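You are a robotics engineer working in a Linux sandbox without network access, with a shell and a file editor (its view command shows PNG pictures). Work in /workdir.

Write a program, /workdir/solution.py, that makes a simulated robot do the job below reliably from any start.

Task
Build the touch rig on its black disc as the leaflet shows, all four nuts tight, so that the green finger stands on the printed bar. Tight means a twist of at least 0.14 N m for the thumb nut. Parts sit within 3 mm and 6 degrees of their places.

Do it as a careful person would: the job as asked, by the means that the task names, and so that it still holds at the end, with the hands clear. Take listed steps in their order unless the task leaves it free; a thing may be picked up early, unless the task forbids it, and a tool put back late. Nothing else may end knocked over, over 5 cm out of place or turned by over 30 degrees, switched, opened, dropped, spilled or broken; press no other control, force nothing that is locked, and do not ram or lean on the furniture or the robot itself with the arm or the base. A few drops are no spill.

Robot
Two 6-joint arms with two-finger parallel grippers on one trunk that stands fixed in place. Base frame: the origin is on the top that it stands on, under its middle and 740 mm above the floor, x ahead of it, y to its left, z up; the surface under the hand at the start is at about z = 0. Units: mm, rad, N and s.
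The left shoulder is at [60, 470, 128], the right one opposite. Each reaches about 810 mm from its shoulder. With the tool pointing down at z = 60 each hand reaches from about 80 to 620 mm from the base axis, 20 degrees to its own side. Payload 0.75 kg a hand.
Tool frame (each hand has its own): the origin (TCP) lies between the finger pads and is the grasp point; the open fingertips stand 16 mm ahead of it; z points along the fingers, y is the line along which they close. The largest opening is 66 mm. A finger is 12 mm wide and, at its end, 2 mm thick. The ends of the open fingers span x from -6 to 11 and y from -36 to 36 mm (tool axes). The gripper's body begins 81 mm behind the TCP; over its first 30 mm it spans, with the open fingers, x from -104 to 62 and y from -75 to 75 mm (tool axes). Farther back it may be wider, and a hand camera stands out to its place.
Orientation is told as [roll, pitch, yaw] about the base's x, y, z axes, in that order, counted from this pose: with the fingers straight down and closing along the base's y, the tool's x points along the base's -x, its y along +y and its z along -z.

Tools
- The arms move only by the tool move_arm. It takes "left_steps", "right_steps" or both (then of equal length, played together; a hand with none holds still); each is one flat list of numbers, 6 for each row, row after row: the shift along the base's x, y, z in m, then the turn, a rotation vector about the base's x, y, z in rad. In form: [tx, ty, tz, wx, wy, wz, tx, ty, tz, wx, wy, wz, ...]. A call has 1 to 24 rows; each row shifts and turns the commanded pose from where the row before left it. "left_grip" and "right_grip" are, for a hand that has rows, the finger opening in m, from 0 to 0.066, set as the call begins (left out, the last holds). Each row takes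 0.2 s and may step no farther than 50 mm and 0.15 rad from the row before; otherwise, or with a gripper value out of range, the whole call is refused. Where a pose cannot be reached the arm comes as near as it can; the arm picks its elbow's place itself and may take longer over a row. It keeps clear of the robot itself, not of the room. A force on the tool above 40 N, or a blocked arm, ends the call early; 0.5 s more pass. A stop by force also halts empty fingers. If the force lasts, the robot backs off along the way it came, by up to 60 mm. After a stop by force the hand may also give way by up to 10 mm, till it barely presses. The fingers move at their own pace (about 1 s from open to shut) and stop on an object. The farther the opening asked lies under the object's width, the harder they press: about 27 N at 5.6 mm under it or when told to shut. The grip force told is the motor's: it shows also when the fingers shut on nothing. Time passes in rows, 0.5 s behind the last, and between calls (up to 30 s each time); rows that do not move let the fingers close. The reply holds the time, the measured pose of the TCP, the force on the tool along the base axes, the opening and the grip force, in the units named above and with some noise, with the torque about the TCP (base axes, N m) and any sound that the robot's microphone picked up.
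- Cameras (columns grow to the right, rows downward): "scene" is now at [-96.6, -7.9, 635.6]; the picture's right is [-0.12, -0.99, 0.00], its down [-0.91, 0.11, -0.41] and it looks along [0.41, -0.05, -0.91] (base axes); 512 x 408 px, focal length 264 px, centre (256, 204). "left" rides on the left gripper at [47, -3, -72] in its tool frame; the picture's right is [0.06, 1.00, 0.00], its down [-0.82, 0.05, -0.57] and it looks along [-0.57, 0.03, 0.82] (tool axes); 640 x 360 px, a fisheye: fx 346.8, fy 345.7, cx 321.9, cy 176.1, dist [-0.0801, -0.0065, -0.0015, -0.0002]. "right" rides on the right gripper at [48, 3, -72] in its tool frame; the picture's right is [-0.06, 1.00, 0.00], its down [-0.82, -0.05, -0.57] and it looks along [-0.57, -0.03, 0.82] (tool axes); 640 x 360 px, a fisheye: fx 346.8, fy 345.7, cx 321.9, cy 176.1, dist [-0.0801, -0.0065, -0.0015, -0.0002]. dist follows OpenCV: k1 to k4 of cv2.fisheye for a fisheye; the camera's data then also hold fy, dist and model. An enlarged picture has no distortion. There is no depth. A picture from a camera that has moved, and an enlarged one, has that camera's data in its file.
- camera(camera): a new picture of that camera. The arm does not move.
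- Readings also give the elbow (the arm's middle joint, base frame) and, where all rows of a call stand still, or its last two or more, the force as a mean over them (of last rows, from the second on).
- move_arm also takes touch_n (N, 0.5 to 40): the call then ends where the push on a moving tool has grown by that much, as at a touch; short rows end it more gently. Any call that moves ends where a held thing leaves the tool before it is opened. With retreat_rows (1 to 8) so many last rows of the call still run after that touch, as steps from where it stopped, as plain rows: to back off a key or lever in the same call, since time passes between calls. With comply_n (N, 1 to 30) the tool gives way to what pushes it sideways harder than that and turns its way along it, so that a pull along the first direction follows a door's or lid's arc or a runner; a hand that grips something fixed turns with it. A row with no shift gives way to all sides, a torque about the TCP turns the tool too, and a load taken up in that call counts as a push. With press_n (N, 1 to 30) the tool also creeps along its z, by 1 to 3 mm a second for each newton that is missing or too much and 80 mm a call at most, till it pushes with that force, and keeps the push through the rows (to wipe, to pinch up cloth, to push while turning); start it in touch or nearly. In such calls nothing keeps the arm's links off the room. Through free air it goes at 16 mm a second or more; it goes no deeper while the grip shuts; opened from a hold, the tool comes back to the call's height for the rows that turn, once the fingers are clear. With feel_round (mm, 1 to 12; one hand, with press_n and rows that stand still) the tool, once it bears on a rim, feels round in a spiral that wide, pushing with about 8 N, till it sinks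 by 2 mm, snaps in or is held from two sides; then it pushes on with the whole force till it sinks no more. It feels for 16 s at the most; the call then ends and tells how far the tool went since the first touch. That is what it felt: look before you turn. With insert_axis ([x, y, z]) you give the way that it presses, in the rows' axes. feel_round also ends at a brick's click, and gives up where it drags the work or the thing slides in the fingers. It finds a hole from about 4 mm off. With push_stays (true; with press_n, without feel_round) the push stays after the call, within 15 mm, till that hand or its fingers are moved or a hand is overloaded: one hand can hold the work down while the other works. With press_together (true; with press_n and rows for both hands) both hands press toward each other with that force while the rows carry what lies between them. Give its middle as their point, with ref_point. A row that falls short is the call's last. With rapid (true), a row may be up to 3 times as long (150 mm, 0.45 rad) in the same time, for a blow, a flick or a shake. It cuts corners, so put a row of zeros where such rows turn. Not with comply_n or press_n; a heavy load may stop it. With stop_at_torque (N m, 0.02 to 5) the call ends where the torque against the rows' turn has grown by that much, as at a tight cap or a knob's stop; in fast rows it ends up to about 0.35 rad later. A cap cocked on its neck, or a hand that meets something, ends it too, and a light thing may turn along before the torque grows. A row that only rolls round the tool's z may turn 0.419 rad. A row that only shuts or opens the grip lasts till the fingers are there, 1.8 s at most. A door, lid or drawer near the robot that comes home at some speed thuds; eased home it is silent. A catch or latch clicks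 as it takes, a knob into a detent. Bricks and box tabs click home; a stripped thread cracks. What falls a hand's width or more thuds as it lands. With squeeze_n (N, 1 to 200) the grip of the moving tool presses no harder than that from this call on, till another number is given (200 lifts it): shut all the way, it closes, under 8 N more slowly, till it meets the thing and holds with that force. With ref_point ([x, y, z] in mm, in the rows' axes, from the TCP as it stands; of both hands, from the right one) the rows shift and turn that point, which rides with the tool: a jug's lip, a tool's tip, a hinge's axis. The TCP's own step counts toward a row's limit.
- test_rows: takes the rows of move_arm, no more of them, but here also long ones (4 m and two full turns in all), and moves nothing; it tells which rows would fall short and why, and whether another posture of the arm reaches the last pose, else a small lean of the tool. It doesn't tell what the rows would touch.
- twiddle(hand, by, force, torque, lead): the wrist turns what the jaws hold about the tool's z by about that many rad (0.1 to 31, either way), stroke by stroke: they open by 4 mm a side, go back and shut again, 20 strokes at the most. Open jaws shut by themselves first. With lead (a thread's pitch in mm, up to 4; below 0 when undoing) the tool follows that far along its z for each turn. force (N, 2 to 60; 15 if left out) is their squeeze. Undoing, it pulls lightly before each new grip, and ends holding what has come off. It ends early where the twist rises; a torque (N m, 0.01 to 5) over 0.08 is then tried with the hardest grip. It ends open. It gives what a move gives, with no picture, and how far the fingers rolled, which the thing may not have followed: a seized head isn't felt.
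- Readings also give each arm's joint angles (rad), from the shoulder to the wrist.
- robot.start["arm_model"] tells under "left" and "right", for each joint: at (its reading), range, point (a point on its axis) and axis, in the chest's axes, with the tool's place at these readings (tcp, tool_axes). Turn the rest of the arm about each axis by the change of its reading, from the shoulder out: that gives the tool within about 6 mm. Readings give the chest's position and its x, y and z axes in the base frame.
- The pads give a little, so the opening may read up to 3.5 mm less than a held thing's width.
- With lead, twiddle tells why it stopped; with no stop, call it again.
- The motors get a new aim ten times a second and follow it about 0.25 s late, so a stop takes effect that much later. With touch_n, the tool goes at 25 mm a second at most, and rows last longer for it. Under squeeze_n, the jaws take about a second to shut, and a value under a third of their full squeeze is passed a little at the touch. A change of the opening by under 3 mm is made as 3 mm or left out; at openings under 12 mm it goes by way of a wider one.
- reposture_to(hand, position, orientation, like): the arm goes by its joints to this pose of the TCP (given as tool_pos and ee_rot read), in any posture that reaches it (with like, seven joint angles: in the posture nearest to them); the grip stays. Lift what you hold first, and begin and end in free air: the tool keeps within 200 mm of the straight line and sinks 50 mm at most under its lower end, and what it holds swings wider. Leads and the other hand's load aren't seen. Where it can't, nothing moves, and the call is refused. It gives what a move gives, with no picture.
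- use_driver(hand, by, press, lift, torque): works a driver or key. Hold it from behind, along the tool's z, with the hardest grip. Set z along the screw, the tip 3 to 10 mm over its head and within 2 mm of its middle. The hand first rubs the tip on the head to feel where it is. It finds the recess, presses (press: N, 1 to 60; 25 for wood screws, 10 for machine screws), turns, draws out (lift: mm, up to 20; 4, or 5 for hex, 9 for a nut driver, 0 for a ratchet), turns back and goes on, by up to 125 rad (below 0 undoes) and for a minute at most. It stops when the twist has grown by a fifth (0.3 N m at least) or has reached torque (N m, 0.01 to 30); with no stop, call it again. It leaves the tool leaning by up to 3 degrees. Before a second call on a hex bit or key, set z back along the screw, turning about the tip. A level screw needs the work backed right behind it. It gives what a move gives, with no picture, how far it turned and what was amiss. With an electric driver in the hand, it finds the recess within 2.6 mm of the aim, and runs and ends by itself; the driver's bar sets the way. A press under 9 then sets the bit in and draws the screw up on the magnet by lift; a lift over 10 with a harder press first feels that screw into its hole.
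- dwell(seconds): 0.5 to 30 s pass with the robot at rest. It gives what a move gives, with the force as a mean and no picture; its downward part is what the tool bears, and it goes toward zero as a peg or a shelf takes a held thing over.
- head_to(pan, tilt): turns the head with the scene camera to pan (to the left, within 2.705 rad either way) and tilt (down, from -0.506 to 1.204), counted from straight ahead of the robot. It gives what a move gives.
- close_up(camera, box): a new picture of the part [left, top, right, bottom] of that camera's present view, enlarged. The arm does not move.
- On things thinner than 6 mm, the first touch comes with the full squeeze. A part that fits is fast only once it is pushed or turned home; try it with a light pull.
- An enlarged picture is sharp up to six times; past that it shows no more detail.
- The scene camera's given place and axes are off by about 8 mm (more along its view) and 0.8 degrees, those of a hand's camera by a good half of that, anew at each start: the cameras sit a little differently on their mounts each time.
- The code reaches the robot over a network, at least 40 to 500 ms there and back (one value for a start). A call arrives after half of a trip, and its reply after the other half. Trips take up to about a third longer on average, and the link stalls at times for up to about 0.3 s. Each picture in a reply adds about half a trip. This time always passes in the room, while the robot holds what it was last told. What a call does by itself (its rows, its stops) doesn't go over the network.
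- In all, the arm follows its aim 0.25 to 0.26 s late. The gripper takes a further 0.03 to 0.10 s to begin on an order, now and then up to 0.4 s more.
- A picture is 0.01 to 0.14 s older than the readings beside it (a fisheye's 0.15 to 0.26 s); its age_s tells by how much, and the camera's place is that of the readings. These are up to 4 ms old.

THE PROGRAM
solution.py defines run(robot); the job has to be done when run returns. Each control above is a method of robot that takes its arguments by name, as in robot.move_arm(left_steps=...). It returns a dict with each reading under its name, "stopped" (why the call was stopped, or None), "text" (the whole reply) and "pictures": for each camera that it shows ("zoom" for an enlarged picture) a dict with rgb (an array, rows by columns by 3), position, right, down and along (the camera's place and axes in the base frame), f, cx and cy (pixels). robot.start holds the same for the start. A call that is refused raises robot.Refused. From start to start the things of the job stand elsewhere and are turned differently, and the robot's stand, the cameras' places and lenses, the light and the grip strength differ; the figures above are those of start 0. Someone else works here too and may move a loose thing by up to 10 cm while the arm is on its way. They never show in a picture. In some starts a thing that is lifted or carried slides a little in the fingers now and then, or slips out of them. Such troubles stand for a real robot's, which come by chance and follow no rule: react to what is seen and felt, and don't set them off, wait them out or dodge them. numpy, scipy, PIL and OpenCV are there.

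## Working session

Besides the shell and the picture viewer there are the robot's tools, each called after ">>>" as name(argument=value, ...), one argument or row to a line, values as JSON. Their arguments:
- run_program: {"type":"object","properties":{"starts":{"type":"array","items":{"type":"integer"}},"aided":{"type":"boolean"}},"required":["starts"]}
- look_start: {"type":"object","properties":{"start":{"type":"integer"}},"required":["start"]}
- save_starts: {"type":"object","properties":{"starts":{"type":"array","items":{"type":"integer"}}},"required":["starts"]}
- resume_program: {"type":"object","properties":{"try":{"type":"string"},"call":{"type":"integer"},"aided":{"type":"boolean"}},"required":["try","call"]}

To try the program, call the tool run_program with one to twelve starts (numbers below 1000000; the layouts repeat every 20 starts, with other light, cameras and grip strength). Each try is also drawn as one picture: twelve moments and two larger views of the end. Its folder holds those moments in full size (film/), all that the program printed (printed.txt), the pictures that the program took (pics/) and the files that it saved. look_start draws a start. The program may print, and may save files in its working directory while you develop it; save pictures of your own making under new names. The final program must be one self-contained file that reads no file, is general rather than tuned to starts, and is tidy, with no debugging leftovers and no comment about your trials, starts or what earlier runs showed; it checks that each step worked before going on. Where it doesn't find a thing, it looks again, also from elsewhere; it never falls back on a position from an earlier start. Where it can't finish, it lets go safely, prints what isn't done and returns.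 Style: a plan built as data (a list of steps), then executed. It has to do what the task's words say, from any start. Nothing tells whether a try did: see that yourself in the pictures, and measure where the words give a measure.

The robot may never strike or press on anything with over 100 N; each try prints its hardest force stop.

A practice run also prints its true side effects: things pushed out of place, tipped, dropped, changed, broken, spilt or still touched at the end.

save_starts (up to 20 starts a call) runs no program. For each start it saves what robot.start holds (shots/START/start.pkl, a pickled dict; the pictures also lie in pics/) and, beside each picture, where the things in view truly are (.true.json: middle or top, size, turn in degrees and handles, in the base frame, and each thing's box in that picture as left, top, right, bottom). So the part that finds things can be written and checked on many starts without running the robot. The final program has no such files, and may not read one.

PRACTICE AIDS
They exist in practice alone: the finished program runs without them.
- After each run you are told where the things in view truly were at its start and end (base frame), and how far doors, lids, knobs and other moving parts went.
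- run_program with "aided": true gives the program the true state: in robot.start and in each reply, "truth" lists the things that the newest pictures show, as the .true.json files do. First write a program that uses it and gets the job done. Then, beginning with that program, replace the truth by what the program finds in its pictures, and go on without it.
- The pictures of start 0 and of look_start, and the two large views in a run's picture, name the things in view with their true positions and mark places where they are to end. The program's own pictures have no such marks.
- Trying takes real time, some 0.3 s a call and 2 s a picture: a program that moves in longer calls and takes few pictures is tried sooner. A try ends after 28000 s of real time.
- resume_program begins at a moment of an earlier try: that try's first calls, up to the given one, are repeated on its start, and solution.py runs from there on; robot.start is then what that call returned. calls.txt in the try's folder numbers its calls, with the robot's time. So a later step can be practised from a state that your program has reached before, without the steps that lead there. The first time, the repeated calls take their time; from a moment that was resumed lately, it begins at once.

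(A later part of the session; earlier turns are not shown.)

>>> run_program(
  starts=[101,105,51,28],
  aided=true,
)

```text
start 101: the program ran to its end; ended at 554 s after 347 calls; force stops 0; side effects: none; picture: runs/035_start101/film.png
truly, at the start (base frame, mm): rig base disc middle [176.0, -11.0, 23.0], turned -83.0 degrees; spacer middle [26.0, 295.0, 13.0], turned -87.0 degrees; spacer middle [29.0, 249.0, 13.0], turned -87.0 degrees; spacer middle [32.0, 203.0, 13.0], turned -87.0 degrees; spacer middle [34.0, 157.0, 13.0], turned -87.0 degrees; lower plate middle [152.0, 261.0, 18.0], turned -87.0 degrees; load cell middle [158.0, 165.0, 25.0], turned -87.0 degrees; upper plate middle [52.0, -245.0, 18.0], turned -91.0 degrees; printed bar middle [132.0, -246.0, 21.0], turned -91.0 degrees; locating pin middle [198.0, -197.0, 22.0], turned -91.0 degrees; locating pin middle [198.0, -235.0, 22.0], turned -91.0 degrees; collared post middle [194.0, -369.0, 67.0], turned -91.0 degrees; finger arm middle [58.0, -356.0, 17.0], turned -91.0 degrees; test finger middle [140.0, -356.0, 40.0], turned -91.0 degrees; thumb nut middle [76.0, 298.0, 14.0], turned -87.0 degrees; thumb nut middle [79.0, 252.0, 14.0], turned -87.0 degrees
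truly, at the end (base frame, mm): rig base disc middle [176.0, -12.0, 23.0], turned -83.0 degrees; lower plate middle [175.0, -11.0, 25.0], turned -83.0 degrees; load cell middle [175.0, -11.0, 35.0], turned -83.0 degrees; upper plate middle [52.0, -245.0, 18.0], turned -91.0 degrees; printed bar middle [132.0, -246.0, 21.0], turned -91.0 degrees; locating pin middle [198.0, -197.0, 22.0], turned -91.0 degrees; locating pin middle [198.0, -235.0, 22.0], turned -91.0 degrees; locating pin middle [197.0, -273.0, 22.0], turned -91.0 degrees; locating pin middle [197.0, -311.0, 22.0], turned -91.0 degrees; collared post middle [194.0, -369.0, 67.0], turned -91.0 degrees; finger arm middle [58.0, -356.0, 17.0], turned -91.0 degrees; test finger middle [140.0, -356.0, 40.0], turned -91.0 degrees; thumb nut middle [153.0, 26.0, 41.0], turned -83.0 degrees; thumb nut middle [189.0, 30.0, 41.0], turned -83.0 degrees; thumb nut middle [163.0, -53.0, 41.0], turned -87.0 degrees; thumb nut middle [198.0, -49.0, 41.0], turned -84.0 degrees
done [0, 1, 2, 3, 4, 5, 6, 7, 8, 13] calls 347 cpu 51

start 105: the program ran to its end; ended at 543 s after 373 calls; force stops 0; side effects: none; picture: runs/035_start105/film.png
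truly, at the start (base frame, mm): rig base disc middle [178.0, -8.0, 23.0], turned -89.0 degrees; lower plate middle [154.0, 247.0, 18.0], turned -88.0 degrees; load cell middle [158.0, 151.0, 25.0], turned -88.0 degrees; upper plate middle [72.0, -242.0, 18.0], turned -90.0 degrees; printed bar middle [152.0, -242.0, 21.0], turned -90.0 degrees; locating pin middle [218.0, -192.0, 22.0], turned -90.0 degrees; locating pin middle [218.0, -230.0, 22.0], turned -90.0 degrees; locating pin middle [218.0, -268.0, 22.0], turned -90.0 degrees; locating pin middle [218.0, -306.0, 22.0], turned -90.0 degrees; collared post middle [216.0, -364.0, 67.0], turned -90.0 degrees; finger arm middle [80.0, -352.0, 17.0], turned -90.0 degrees; test finger middle [162.0, -352.0, 40.0], turned -90.0 degrees; thumb nut middle [79.0, 285.0, 14.0], turned -88.0 degrees; thumb nut middle [81.0, 239.0, 14.0], turned -88.0 degrees; thumb nut middle [82.0, 193.0, 14.0], turned -88.0 degrees; thumb nut middle [84.0, 147.0, 14.0], turned -88.0 degrees
truly, at the end (base frame, mm): rig base disc middle [178.0, -7.0, 23.0], turned -89.0 degrees; spacer middle [160.0, -47.0, 16.0], turned -87.0 degrees; lower plate middle [179.0, -6.0, 25.0], turned -89.0 degrees; load cell middle [179.0, -6.0, 35.0], turned -90.0 degrees; upper plate middle [72.0, -242.0, 18.0], turned -90.0 degrees; printed bar middle [152.0, -242.0, 21.0], turned -90.0 degrees; locating pin middle [218.0, -192.0, 22.0], turned -90.0 degrees; locating pin middle [218.0, -230.0, 22.0], turned -90.0 degrees; locating pin middle [218.0, -268.0, 22.0], turned -90.0 degrees; locating pin middle [218.0, -306.0, 22.0], turned -90.0 degrees; collared post middle [216.0, -364.0, 67.0], turned -90.0 degrees; finger arm middle [80.0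, -352.0, 17.0], turned -90.0 degrees; test finger middle [162.0, -352.0, 40.0], turned -90.0 degrees; thumb nut middle [160.0, 33.0, 41.0], turned -89.0 degrees; thumb nut middle [196.0, 33.0, 41.0], turned -90.0 degrees; thumb nut middle [160.0, -47.0, 41.0], turned -90.0 degrees
done [0, 1, 2, 3, 4, 5, 6, 7, 8, 13] calls 373 cpu 52

start 51: the program ran to its end; ended at 666 s after 406 calls; force stops 1, the hardest at 40 N; side effects: none; picture: runs/035_start51/film.png
truly, at the start (base frame, mm): rig base disc middle [167.0, -16.0, 23.0], turned -89.0 degrees; spacer middle [20.0, 278.0, 13.0], turned -86.0 degrees; spacer middle [23.0, 232.0, 13.0], turned -86.0 degrees; spacer middle [27.0, 186.0, 13.0], turned -86.0 degrees; spacer middle [30.0, 140.0, 13.0], turned -86.0 degrees; lower plate middle [146.0, 246.0, 18.0], turned -86.0 degrees; load cell middle [154.0, 151.0, 25.0], turned -86.0 degrees; upper plate middle [72.0, -242.0, 18.0], turned -90.0 degrees; printed bar middle [152.0, -242.0, 21.0], turned -90.0 degrees; locating pin middle [218.0, -192.0, 22.0], turned -90.0 degrees; locating pin middle [218.0, -230.0, 22.0], turned -90.0 degrees; locating pin middle [218.0, -268.0, 22.0], turned -90.0 degrees; locating pin middle [218.0, -306.0, 22.0], turned -90.0 degrees; collared post middle [216.0, -364.0, 67.0], turned -90.0 degrees; finger arm middle [80.0, -352.0, 17.0], turned -90.0 degrees; test finger middle [162.0, -352.0, 40.0], turned -90.0 degrees
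truly, at the end (base frame, mm): rig base disc middle [165.0, -17.0, 23.0], turned -88.0 degrees; spacer middle [184.0, -57.0, 16.0], turned -85.0 degrees; lower plate middle [165.0, -17.0, 25.0], turned -88.0 degrees; load cell middle [165.0, -17.0, 35.0], turned -88.0 degrees; upper plate middle [72.0, -242.0, 18.0], turned -90.0 degrees; printed bar middle [152.0, -242.0, 21.0], turned -90.0 degrees; locating pin middle [218.0, -192.0, 22.0], turned -90.0 degrees; locating pin middle [218.0, -230.0, 22.0], turned -90.0 degrees; locating pin middle [218.0, -268.0, 22.0], turned -90.0 degrees; locating pin middle [218.0, -306.0, 22.0], turned -90.0 degrees; collared post middle [216.0, -364.0, 67.0], turned -90.0 degrees; finger arm middle [80.0, -352.0, 17.0], turned -90.0 degrees; test finger middle [162.0, -352.0, 40.0], turned -90.0 degrees; thumb nut middle [145.0, 23.0, 41.0], turned -89.0 degrees; thumb nut middle [181.0, 24.0, 41.0], turned -87.0 degrees; thumb nut middle [148.0, -58.0, 41.0], turned -87.0 degrees
lower plate: stopped in row 4 (left hand): the force on the tool passed its limit at 40 N (the readings are from after the stop); the commanded pose is now the measured one
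done [0, 1, 2, 3, 4, 5, 6, 7, 8, 13] calls 406 cpu 81

start 28: the program ran to its end; ended at 649 s after 373 calls; force stops 0; side effects: none; picture: runs/035_start28/film.png
truly, at the start (base frame, mm): rig base disc middle [216.0, -36.0, 23.0], turned -85.0 degrees; spacer middle [52.0, 289.0, 13.0], turned -98.0 degrees; spacer middle [46.0, 244.0, 13.0], turned -98.0 degrees; spacer middle [40.0, 198.0, 13.0], turned -98.0 degrees; spacer middle [34.0, 153.0, 13.0], turned -98.0 degrees; lower plate middle [170.0, 232.0, 18.0], turned -98.0 degrees; load cell middle [156.0, 137.0, 25.0], turned -98.0 degrees; upper plate middle [79.0, -247.0, 18.0], turned -89.0 degrees; printed bar middle [159.0, -245.0, 21.0], turned -89.0 degrees; locating pin middle [224.0, -194.0, 22.0], turned -89.0 degrees; locating pin middle [225.0, -231.0, 22.0], turned -89.0 degrees; locating pin middle [226.0, -269.0, 22.0], turned -89.0 degrees; locating pin middle [227.0, -307.0, 22.0], turned -89.0 degrees; collared post middle [226.0, -366.0, 67.0], turned -89.0 degrees; finger arm middle [90.0, -356.0, 17.0], turned -89.0 degrees; test finger middle [172.0, -355.0, 40.0], turned -89.0 degrees
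truly, at the end (base frame, mm): rig base disc middle [216.0, -37.0, 23.0], turned -85.0 degrees; lower plate middle [216.0, -37.0, 25.0], turned -85.0 degrees; load cell middle [217.0, -36.0, 35.0], turned -85.0 degrees; upper plate middle [79.0, -247.0, 18.0], turned -89.0 degrees; printed bar middle [159.0, -245.0, 21.0], turned -89.0 degrees; locating pin middle [224.0, -194.0, 22.0], turned -89.0 degrees; locating pin middle [225.0, -231.0, 22.0], turned -89.0 degrees; locating pin middle [226.0, -269.0, 22.0], turned -89.0 degrees; locating pin middle [227.0, -307.0, 22.0], turned -89.0 degrees; collared post middle [226.0, -366.0, 67.0], turned -89.0 degrees; finger arm middle [90.0, -356.0, 17.0], turned -89.0 degrees; test finger middle [172.0, -355.0, 40.0], turned -89.0 degrees; thumb nut middle [194.0, 1.0, 41.0], turned -85.0 degrees; thumb nut middle [230.0, 5.0, 41.0], turned -73.0 degrees; thumb nut middle [202.0, -78.0, 41.0], turned -85.0 degrees; thumb nut middle [237.0, -75.0, 41.0], turned -84.0 degrees
done [0, 1, 2, 3, 4, 5, 6, 7, 8, 13] calls 373 cpu 55
```

```bash
cd /workdir && ls && ls tools && wc -l src/* && ls -d runs/* 2>/dev/null | tail -20
```

```text
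dims.json
keep
pics
runs
shots
solution.py
src
start0
tools
views.pkl
views2.pkl
a1.py
a2.py
a3.py
a4.py
a5.py
a6.py
a7.py
ac.py
ba.py
ba2.py
ba3.py
build.py
camtrack.py
dims.py
dr.py
drift.py
e_bear.py
e_inject.py
ed.py
feel.py
fg.py
fin.py
he.py
hv.py
jump.py
kin.py
lib.py
mont.py
mv.py
pl.py
play.py
rc.py
relook.py
sc.py
seq.py
sk.py
sk2.sh
sl.py
sm.py
st.py
tr.py
tw.py
vw.py
   79 src/a_geometry.py
   84 src/b_models.py
  291 src/c_vision.py
  261 src/d_arm.py
  323 src/e_bench.py
  139 src/f_handling.py
  201 src/g_strays.py
  314 src/h_steps.py
  101 src/i_plan.py
   99 src/z_dev.py
 1892 total
runs/032_start58
runs/032_start59
runs/033_start100
runs/033_start101
runs/033_start102
runs/033_start103
runs/033_start105
runs/033_start107
runs/033_start108
runs/033_start109
runs/033_start116
runs/033_start131
runs/033_start144
runs/033_start146
runs/034_start101
runs/034_start105
runs/035_start101
runs/035_start105
runs/035_start28
runs/035_start51
```

```bash
cd /workdir && cat src/d_arm.py src/f_handling.py
```

```text
# ---------------------------------------------------------------- the arms

DOWN = np.diag([-1.0, 1.0, -1.0, 1.0])
JOINTS = [0, 1, 3, 4, 5, 6]
PLAY = np.array([2, 16, 7, 2, 2.5, 1.5]) * 1e-3
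TIPS = 16.0
FINGER_EDGE = np.array([(-20, 4.8, -31), (-2, 0, 16), (8, 0, 16), (8, 1.6, 16), (10, 6, 6), (15, 18, -21)])
FINGER_HULL = np.vstack([FINGER_EDGE, [(22, 40, -55), (-30, 7, -55), (0, 60, -55)]])


@lru_cache
def hand_points(width, opening):
    """Points on the fingers, on their way from an opening to a width, and on the front of the gripper's body."""
    fingers = [(x, side * y, TIPS - back) for back in (0, 3, 7, 12, 20, 30, 45, 70) for side in (1, -1)
               for x, ridge in zip(np.linspace(-2 - 0.39 * back, 8 + 0.2 * back, 4), (0.45, 0.8, 1, 0.8))
               for y in np.linspace(width / 2 + 0.1 * back, opening / 2 + 2 + ridge * max(0.45 * back, 1.25 * back - 30), 4)]
    return np.vstack([fingers, lattice((13.8, 15, 1), 83, 75, 0) + [-21, 0, -77]])


class Trouble(Exception):
    """Something did not go as planned."""


class Arm:
    """One arm. Its tool pose is the read one, corrected by what its camera has seen."""

    def __init__(self, robot, side):
        self.robot, self.side = robot, side
        model = robot.start['arm_model'][side]
        chest = frame(np.array(robot.start['chest axes']).T, robot.start['chest position'])
        self.zero = np.array(model['at'])[JOINTS]
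        self.points = moved(chest, model['point'])[JOINTS]
        self.axes = np.array([chest[:3, :3] @ a / norm(a) for a in np.array(model['axis'])[JOINTS]])
        self.zero_tool = chest @ frame(np.array(model['tool_axes']).T, model['tcp'])
        self.handed = np.sign(self.axes[5] @ self.zero_tool[:3, 2])
        self.low, self.high = (np.array(model['range'])[JOINTS] + [0.12, -0.12]).T
        self.low[[2, 4]] = 0.65, 0.3
        self.offsets = np.zeros(6)
        self.held, self.held_yaw, self.setbacks = None, 0.0, 0
        self.read(robot.start)
        self.aim = self.joints
        self.spindle = self.tool[:3, 2]
        self.mount = inv(self.tool) @ View(robot.start['pictures'][side]).pose
        self.seen_from = self.tool

    def forward(self, joints):
        """The tool's pose at these joint angles, and how it changes with each."""
        motion, axes, points = np.eye(4), [], []
        for axis, point, angle in zip(self.axes, self.points, joints - self.zero):
            axes.append(motion[:3, :3] @ axis)
            points.append(moved(motion, point))
            motion = motion @ about(point, np.r_[0, 0, 0, axis * angle])
        pose = motion @ self.zero_tool
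        return pose, np.hstack([np.cross(axes, pose[:3, 3] - points), axes]).T

    def backward(self, pose, joints):
        """The read joint angles, near the given ones, that bring the tool to a pose."""
        for _ in range(20):
            here, rates = self.forward(joints + self.offsets)
            change = np.linalg.lstsq(rates, gap(pose, here), rcond=None)[0]
            joints = joints + change / max(1, np.abs(change).max() / 0.3)
            if np.abs(change).max() < 1e-4:
                break
        return joints

    def posture(self, pose):
        """The joint angles for a pose; None where a joint would be near its end, or elbow or wrist straight."""
        joints = wrapped(self.backward(pose, np.r_[self.joints[:3], 0, 1.2, 0]))
        reached = norm(gap(pose, self.forward(joints + self.offsets)[0])) < 0.01
        return joints if reached and (self.low < joints).all() and (joints < self.high).all() else None

    def strain(self, pose):
        """How awkward a pose is for the arm."""
        joints = self.posture(pose)
        return np.inf if joints is None else np.abs(joints[2:] - [1.8, 0, 1.2, 0]) @ [0.1, 0.05, 0.1, 0.05]

    @property
    def tool(self):
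        return self.forward(self.joints + self.offsets)[0]

    @property
    def wound(self):
        """How far the last joint is turned clockwise, as seen from above."""
        return self.handed * self.joints[5]

    def read(self, reply):
        """Takes over a reply; the tool's reading sharpens the rounded joint angles."""
        joints = np.array(reply[f'{self.side}_joint angles'])[JOINTS]
        told = frame(Rotation.from_euler('xyz', reply[f'{self.side}_ee_rot']).as_matrix(),
                     reply[f'{self.side}_tool_pos']) @ DOWN
        pose, rates = self.forward(joints)
        weight = np.repeat([0.006, 0.5], 3)
        self.joints = joints + np.linalg.lstsq(np.vstack([rates * weight[:, None], np.eye(6)]),
                                               np.r_[gap(told, pose) * weight, np.zeros(6)], rcond=None)[0]
        self.opening = reply[f'{self.side}_gripper_width']
        self.force = np.array(reply[f'{self.side}_force'])
        self.twist = reply[f'{self.side}_ft_torque'][2]
        return reply

    def rows_through(self, poses, pace):
        """Rows along straight lines through the poses, with the joints' play taken up."""
        here, joints, play = self.tool, self.joints, self.aim - self.joints
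        command, rows = self.forward(self.aim)[0], []
        for pose in poses:
            way = gap(pose, here)
            length = norm(way[:3])
            count = int(max(length / pace, np.sqrt(0.8 * length), norm(way[3:]) / 0.07)) + 1
            if length > 2.5:
                play = np.clip(play, -PLAY, PLAY)
            for share in np.sin(np.arange(1, count + 1) / count * np.pi / 2) ** 2:
                after = self.backward(about(here[:3, 3], share * way) @ here, joints)
                sense, taken = np.sign(after - joints), np.minimum(np.abs(after - joints) / 0.003, 1)
                play = play + sense * np.maximum(PLAY - sense * play, 0) * taken
                joints, before, command = after, command, self.forward(after + play)[0]
                rows.append(gap(command, before) / np.repeat([1000, 1], 3))
            here = pose
        return rows, joints, play

    def play_rows(self, rows, opening=None, **options):
        options[f'{self.side}_steps'] = np.ravel(rows).astype(float).tolist()
        if opening is not None:
            options[f'{self.side}_grip'] = min(opening, 66) / 1000
        reply = self.read(self.robot.move_arm(**options))
        for row in np.reshape(rows, (-1, 6)):
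            self.spindle = turn(row[3:]) @ self.spindle
        if reply['stopped']:
            self.aim, self.spindle = self.joints, self.forward(self.joints)[0][:3, 2]
        return reply

    def move(self, *poses, pace=22, opening=None, pressing=False):
        before = self.joints
        rows, joints, play = self.rows_through(poses, pace)
        for first in range(0, len(rows), 24):
            reply = self.play_rows(rows[first:first + 24], opening)
            if reply['stopped'] or any('out of reach' in key for key in reply):
                self.aim = self.joints
                raise Trouble(reply['stopped'] or f'the {self.side} arm does not reach so far')
        lead = joints + play - self.joints
        if not pressing:
            lead = np.where(np.abs(self.joints - before) > 0.003, play, np.clip(lead, -PLAY - 0.008, PLAY + 0.008))
        self.aim = self.joints + lead
        if self.held and self.opening < 3:
            raise Trouble(f'the {self.held.kind} has slipped out')

    def lift(self, height, goal=None):
        """Raises the hand, and again where friction has kept it low."""
        goal = raised(self.tool if goal is None else goal, height)
        for _ in range(4):
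            self.move(goal, pace=7)
            if goal[2, 3] - self.tool[2, 3] < 5:
                break

    def reaches(self, *poses):
        """Whether the arm gets through these poses, clear of the robot itself."""
        joints, here, rows = self.joints, self.forward(self.aim)[0], []
        for pose in poses:
            joints = self.backward(pose, joints)
            here, before = self.forward(joints)[0], here
            rows.append(gap(here, before) / np.repeat([1000, 1], 3))
        reply = self.robot.test_rows(**{f'{self.side}_steps': np.ravel(rows).tolist()})
        return not any('fall short' in key for key in reply)

    def nudge(self, goal, point, gain=1.0, pressing=False):
        """A short move of a point of the tool, if possible without turning shoulder or elbow back."""
        tool, rates = self.forward(self.joints + self.offsets)
        rates[:3] += np.cross(rates[3:].T, tool[:3, :3] @ point).T
        way = gap(goal @ at(*point), tool @ at(*point)) * [gain, gain, 1, gain, gain, gain]
        lead = (self.aim - self.joints) / PLAY
        low, high = np.full(6, -1.0), np.full(6, 1.0)
        for joint in (1, 2):
            low[joint], high[joint] = -1e-6 - (lead[joint] < -0.5), 1e-6 + (lead[joint] > 0.5)
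        weight = np.array([1, 1, 0.3, 25, 25, 25])
        change = lsq_linear(rates * weight[:, None], way * weight, (low, high), method='bvls').x
        left = way - rates @ change
        if norm(left[3:]) > 0.8 * DEG or abs(left[2]) > 1.5:
            change = np.linalg.lstsq(rates, way, rcond=None)[0]
        self.move(self.forward(self.joints + self.offsets + change)[0], pace=6, pressing=pressing)

    def miss(self, goal, point):
        return moved(self.tool, point) - moved(goal, point)

    def sink(self, goal, point, across, above=1.2, askew=1.2 * DEG):
        """Brings a point of the tool down to where the goal puts it, unless blocked, and tells how far aside it is."""
        for _ in range(6):
            miss, turned = self.miss(goal, point), gap(goal, self.tool)[3:]
            true = norm(miss[:2]) < across and norm(turned[:2]) < 1.2 * DEG and abs(turned[2]) < askew
            if miss[2] < (above if true else -1):
                break
            rest = min(miss[2], 0) if miss[2] < 5 else 0.2 * miss[2]
            self.nudge(raised(goal, rest), point, 0.7 if norm(miss[:2]) < 1.5 else 0.9)
            across *= 1.08
            if self.force[2] > 14 and miss[2] - self.miss(goal, point)[2] < 0.3 * (miss[2] - rest):
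                self.relax()
                break
        return norm(self.miss(goal, point)[:2])

    def press(self, depth):
        """Commands the tool straight down, on top of the lead that it has."""
        step = np.r_[0, 0, -depth, 0, 0, 0]
        self.aim = self.aim + np.linalg.lstsq(self.forward(self.aim)[1], step, rcond=None)[0]
        self.play_rows(step / 1000)

    def relax(self):
        """Takes the joints' lead back, so that the arm does not creep on."""
        way = gap(self.forward(self.joints)[0], self.forward(self.aim)[0])
        self.aim = self.joints
        self.play_rows(way / np.repeat([1000, 1], 3))

    def roll(self, angle, step=0.4, still=0, **options):
        """Turns the last joint alone, clockwise as seen from above."""
        count = int(abs(angle) / step) + 1
        self.aim = self.aim + self.handed * angle * np.eye(6)[5]
        return self.play_rows([np.r_[0, 0, 0, self.spindle * angle / count]] * count + [np.zeros(6)] * still, **options)

    def true_spindle(self, angle):
        """Rolls in free air and learns from the wrist's wobble how the commanded tool axis lies."""
        before = self.joints
        self.roll(angle)
        follows = np.linalg.pinv(self.forward(self.joints)[1])[:, 3:5]
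        tilt = np.linalg.solve(follows[3:5], (self.joints - before)[3:5])
        swing = turn(self.spindle * angle)[:2, :2]
        error = swing @ np.linalg.solve(swing - np.eye(2), np.cross([*tilt, 0], self.spindle)[:2])
        self.spindle = self.spindle + [*error, 0]
        self.spindle /= norm(self.spindle)
        self.aim = self.joints + np.clip(self.aim + follows @ tilt - self.joints, -PLAY, PLAY)
        note('spindle', error=error * 1000, dq=np.round((self.joints - before)[:5] * 1000))

    def grip(self, opening, squeeze=200):
        self.play_rows(np.zeros(6), opening, squeeze_n=squeeze)

    def finger_points(self, shape):
        return [(shape + [0, self.opening / 2, 0]) * [1, side, 1] for side in (1, -1)]

    def picture(self, box):
        """A picture of the hand's camera, with the fingers blocked out."""
        view = View(self.robot.close_up(camera=self.side, box=box)['pictures']['zoom'])
        view.pose = self.mount
        for points in self.finger_points(FINGER_HULL):
            cv2.fillConvexPoly(view.blocked, cv2.convexHull(view.project(points).astype(np.int32)), 1)
        view.blocked = cv2.dilate(view.blocked, np.ones((9, 9), np.uint8))
        view.pose, view.mount, view.opening = self.tool @ self.mount, self.mount, self.opening
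        return view

    def find_fingers(self, box):
        """Learns how the camera sits on the hand from where it sees the fingers."""
        view = View(self.robot.close_up(camera=self.side, box=box)['pictures']['zoom'])
        view.pose = self.mount
        edges = [line_points(a, b, 1.0) for points in self.finger_points(FINGER_EDGE)
                 for a, b in zip(points, points[1:])]
        outline = np.vstack([e[0] for e in edges]), np.vstack([e[1] for e in edges])
        shifts = lattice((1, 1, 1.5), 13, 13, 24) @ self.mount[:3, :3].T
        view.pose = inv(view.search(outline, TIPS * UP, shifts, slack=0.8)[0]) @ view.pose
        for reach in (10, 4):
            view.pose = inv(view.fit(outline, TIPS * UP, [5, 5, 5, 1e-3, 1e-3, 3e-3], reach)[0]) @ view.pose
        found = view.support(outline, 2.5) > 0.5
        if found:
            self.mount = view.pose
        note('fingers', view, outline, support=view.support(outline, 2.5), mount=view.pose[:3, 3])
        return found


# ---------------------------------------------------------------- handling

PARKED = {'left': at(280, 340, 190) @ DOWN, 'right': at(300, -380, 220) @ DOWN}
PAD = 2.0


def leaning(pose, lean):
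    """The tool pointing down a pose's z, its camera's side lowered by the lean."""
    return pose @ DOWN @ frame(turn([0, -lean, 0]))


def clear_level(bench, arm, goal):
    """The height at which the hand and its load pass above all that stands on the way to a goal."""
    start = arm.tool
    load = [hand_points(0, round(arm.opening))] + [surface_points([body], 8) for body in bench.bodies(arm.side, at())]
    load = np.vstack([points @ pose[:3, :3].T for points in load for pose in (start, goal)])
    things = np.array([[*moved(pose, (x, y, z)), np.hypot(half_x, half_y * (kind == 'box'))]
                       for model, pose in bench.obstacles() for kind, x, y, foot, top, half_x, half_y in model
                       for z in (foot, top)])
    line = np.linspace(start[:2, 3], goal[:2, 3], 30)
    away = np.linalg.norm(things[:, None, :2] - line, axis=2).min(1) - things[:, 3]
    near = away[:, None] < np.linalg.norm(load[:, :2], axis=1) + 16
    return ((things[:, 2:3] * near).max(0) - load[:, 2]).max() + 22


def route(bench, arm, goal):
    """The way to a goal: up, across and down, with the wrist turning the way that it can."""
    level, joints = clear_level(bench, arm, goal), arm.posture(goal)
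    first, last = (raised(pose, max(level - pose[2, 3], least)) for pose, least in ((arm.tool, 0), (goal, 8)))
    shares = (1 / 3, 2 / 3) if joints is not None and np.abs(joints - arm.joints)[3:].sum() > 2.2 else ()
    between = [frame(arm.forward(arm.joints + arm.offsets + share * (joints - arm.joints))[0][:3, :3],
                     (first + share * (last - first))[:3, 3]) for share in shares]
    return [first, *between, last, goal]


def travel(bench, arm, goal, opening=None):
    arm.move(*route(bench, arm, goal), opening=opening)


def park(bench, but=None):
    for arm in bench.arms.values():
        if arm is not but and norm(gap(arm.tool, PARKED[arm.side])[:3]) > 60:
            travel(bench, arm, PARKED[arm.side])


def survey_anew(bench, station):
    """Seeks a station with the scene camera, the arms out of the way, and turns the head if need be."""
    park(bench)
    for pan in (0, 0.6, -0.6):
        bench.robot.head_to(pan=pan, tilt=1.15)
        if bench.survey(View(bench.robot.camera(camera='scene')['pictures']['scene']), station):
            return
    raise Trouble(f'the {station} is not found')


def overview(bench, arm, station):
    """Lets a hand find a station from high above, unless it knows it."""
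    for again in (False, True):
        if (arm.side, station) in bench.known:
            return
        if again:
            survey_anew(bench, station)
        x, y, _ = bench.middle_of(station)
        goal = at(max(x + 20, 170), y, 170) @ DOWN
        goal = raised(goal, max(clear_level(bench, arm, goal) - 170, 0))
        with suppress(*() if again else [Trouble]):
            travel(bench, arm, goal)
            bench.look(arm, station, WIDE_BOX)
            bench.known.add((arm.side, station))


def grasp_pose(part, pose, yaw, lean=0.0, height=0.0):
    """The tool's pose for a part that lies so. Yaw counts about the part's axis, lean and height from the vertical."""
    hold = pose @ at(z=KINDS[part.kind].tips + 4, yaw=yaw)
    upright = hold @ frame(turn([0, np.arctan2(hold[2, 0], hold[2, 2]), 0]))
    tips = leaning(upright @ at(z=height - 4 + min(3 * abs(lean), 1.3)), lean)
    return tips @ at(-PAD - np.clip(8 * lean, -3, 6), 0, -TIPS)


def locate(bench, arm, part):
    view = bench.look(arm, part.owner, but=part if part.stray else None, needed=not part.stray)
    if not bench.find_standing(view, part):
        raise Trouble(f'the {part.kind} is not where it was')


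def take_hold(bench, arm, part, yaw, lean=0.0, height=0.0):
    """Grips a part, and checks by width and by sight that it is between the fingers."""
    kind, owner = KINDS[part.kind], part.owner
    above = part.height - kind.tips

    def grasp(extra):
        return grasp_pose(part, bench.pose_of(part), yaw, lean, height + extra)

    travel(bench, arm, grasp(above + 22), kind.width + 10)
    locate(bench, arm, part)
    arm.sink(grasp(above + 4), TIPS * UP, 1.5, 3)
    if part.stray:
        locate(bench, arm, part)
    arm.sink(grasp(0), TIPS * UP, 0.8, 0.7 if part.stray else 1.2)
    arm.grip(0)
    note('grip', opening=arm.opening, off=gap(grasp(0), arm.tool)[:3], yaw=yaw / DEG, lean=lean / DEG, height=height)
    if abs(arm.opening - kind.width + 1.5) > 3:
        raise Trouble(f'the fingers missed the {part.kind}')
    bench.put(part, bench.pose_of(part), arm.side)
    if not bench.find_held(arm.picture(NEAR_BOX), arm, part, fresh=not part.stray) and not part.stray:
        bench.put(part, bench.pose_of(part), owner)
        raise Trouble(f'the {part.kind} lies badly in the fingers')
    arm.held, arm.held_yaw, arm.setbacks = part, yaw, 0
    note('held', at=part.pose[:3, 3], up=part.pose[:3, 2] / DEG)


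def let_go(bench, arm, pose):
    """Opens the fingers and lifts the hand straight off the part, which is expected to end at the pose."""
    part, arm.held, centred = arm.held, None, arm.tool
    arm.grip(KINDS[part.kind].width + 12)
    bench.put(part, pose, bench.nearest_station(pose[:3, 3]))
    part.stray = False
    for _ in range(3):
        if norm(arm.miss(centred, TIPS * UP)[:2]) > 2.5:
            arm.nudge(centred, TIPS * UP)
    arm.lift(surface_points([(part.model, pose)])[:, 2].max() + 17 - moved(centred, TIPS * UP)[2], centred)


def pick(bench, arm, part, place):
    """Takes a part from its tray, with the hand leaning if its place is far off or the post in the way."""
    kind, pose = KINDS[part.kind], bench.pose_of(part)
    away = norm((place[:3, 3] - arm.points[0])[:2]) + 0.25 * max(place[2, 3] + kind.tips - 40, 0)
    lean, yaws = np.arcsin(np.clip((away - 515) / 270, 0, 0.5)), (90,)
    if part.kind == 'locating pin' and norm(gap(bench.pose_of(bench.part('collared post')), pose)[:2]) < 90:
        lean = -22 * DEG
    elif lean < 4 * DEG or 90 not in kind.yaws:
        lean, yaws = 0, kind.yaws
    for yaw in arm.handed * DEG * np.array(yaws):
        if arm.reaches(*route(bench, arm, grasp_pose(part, pose, yaw, lean, -6))):
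            take_hold(bench, arm, part, yaw, lean)
            return arm.lift(kind.lift + 8)
    raise Trouble(f'the {part.kind} is out of reach')
```

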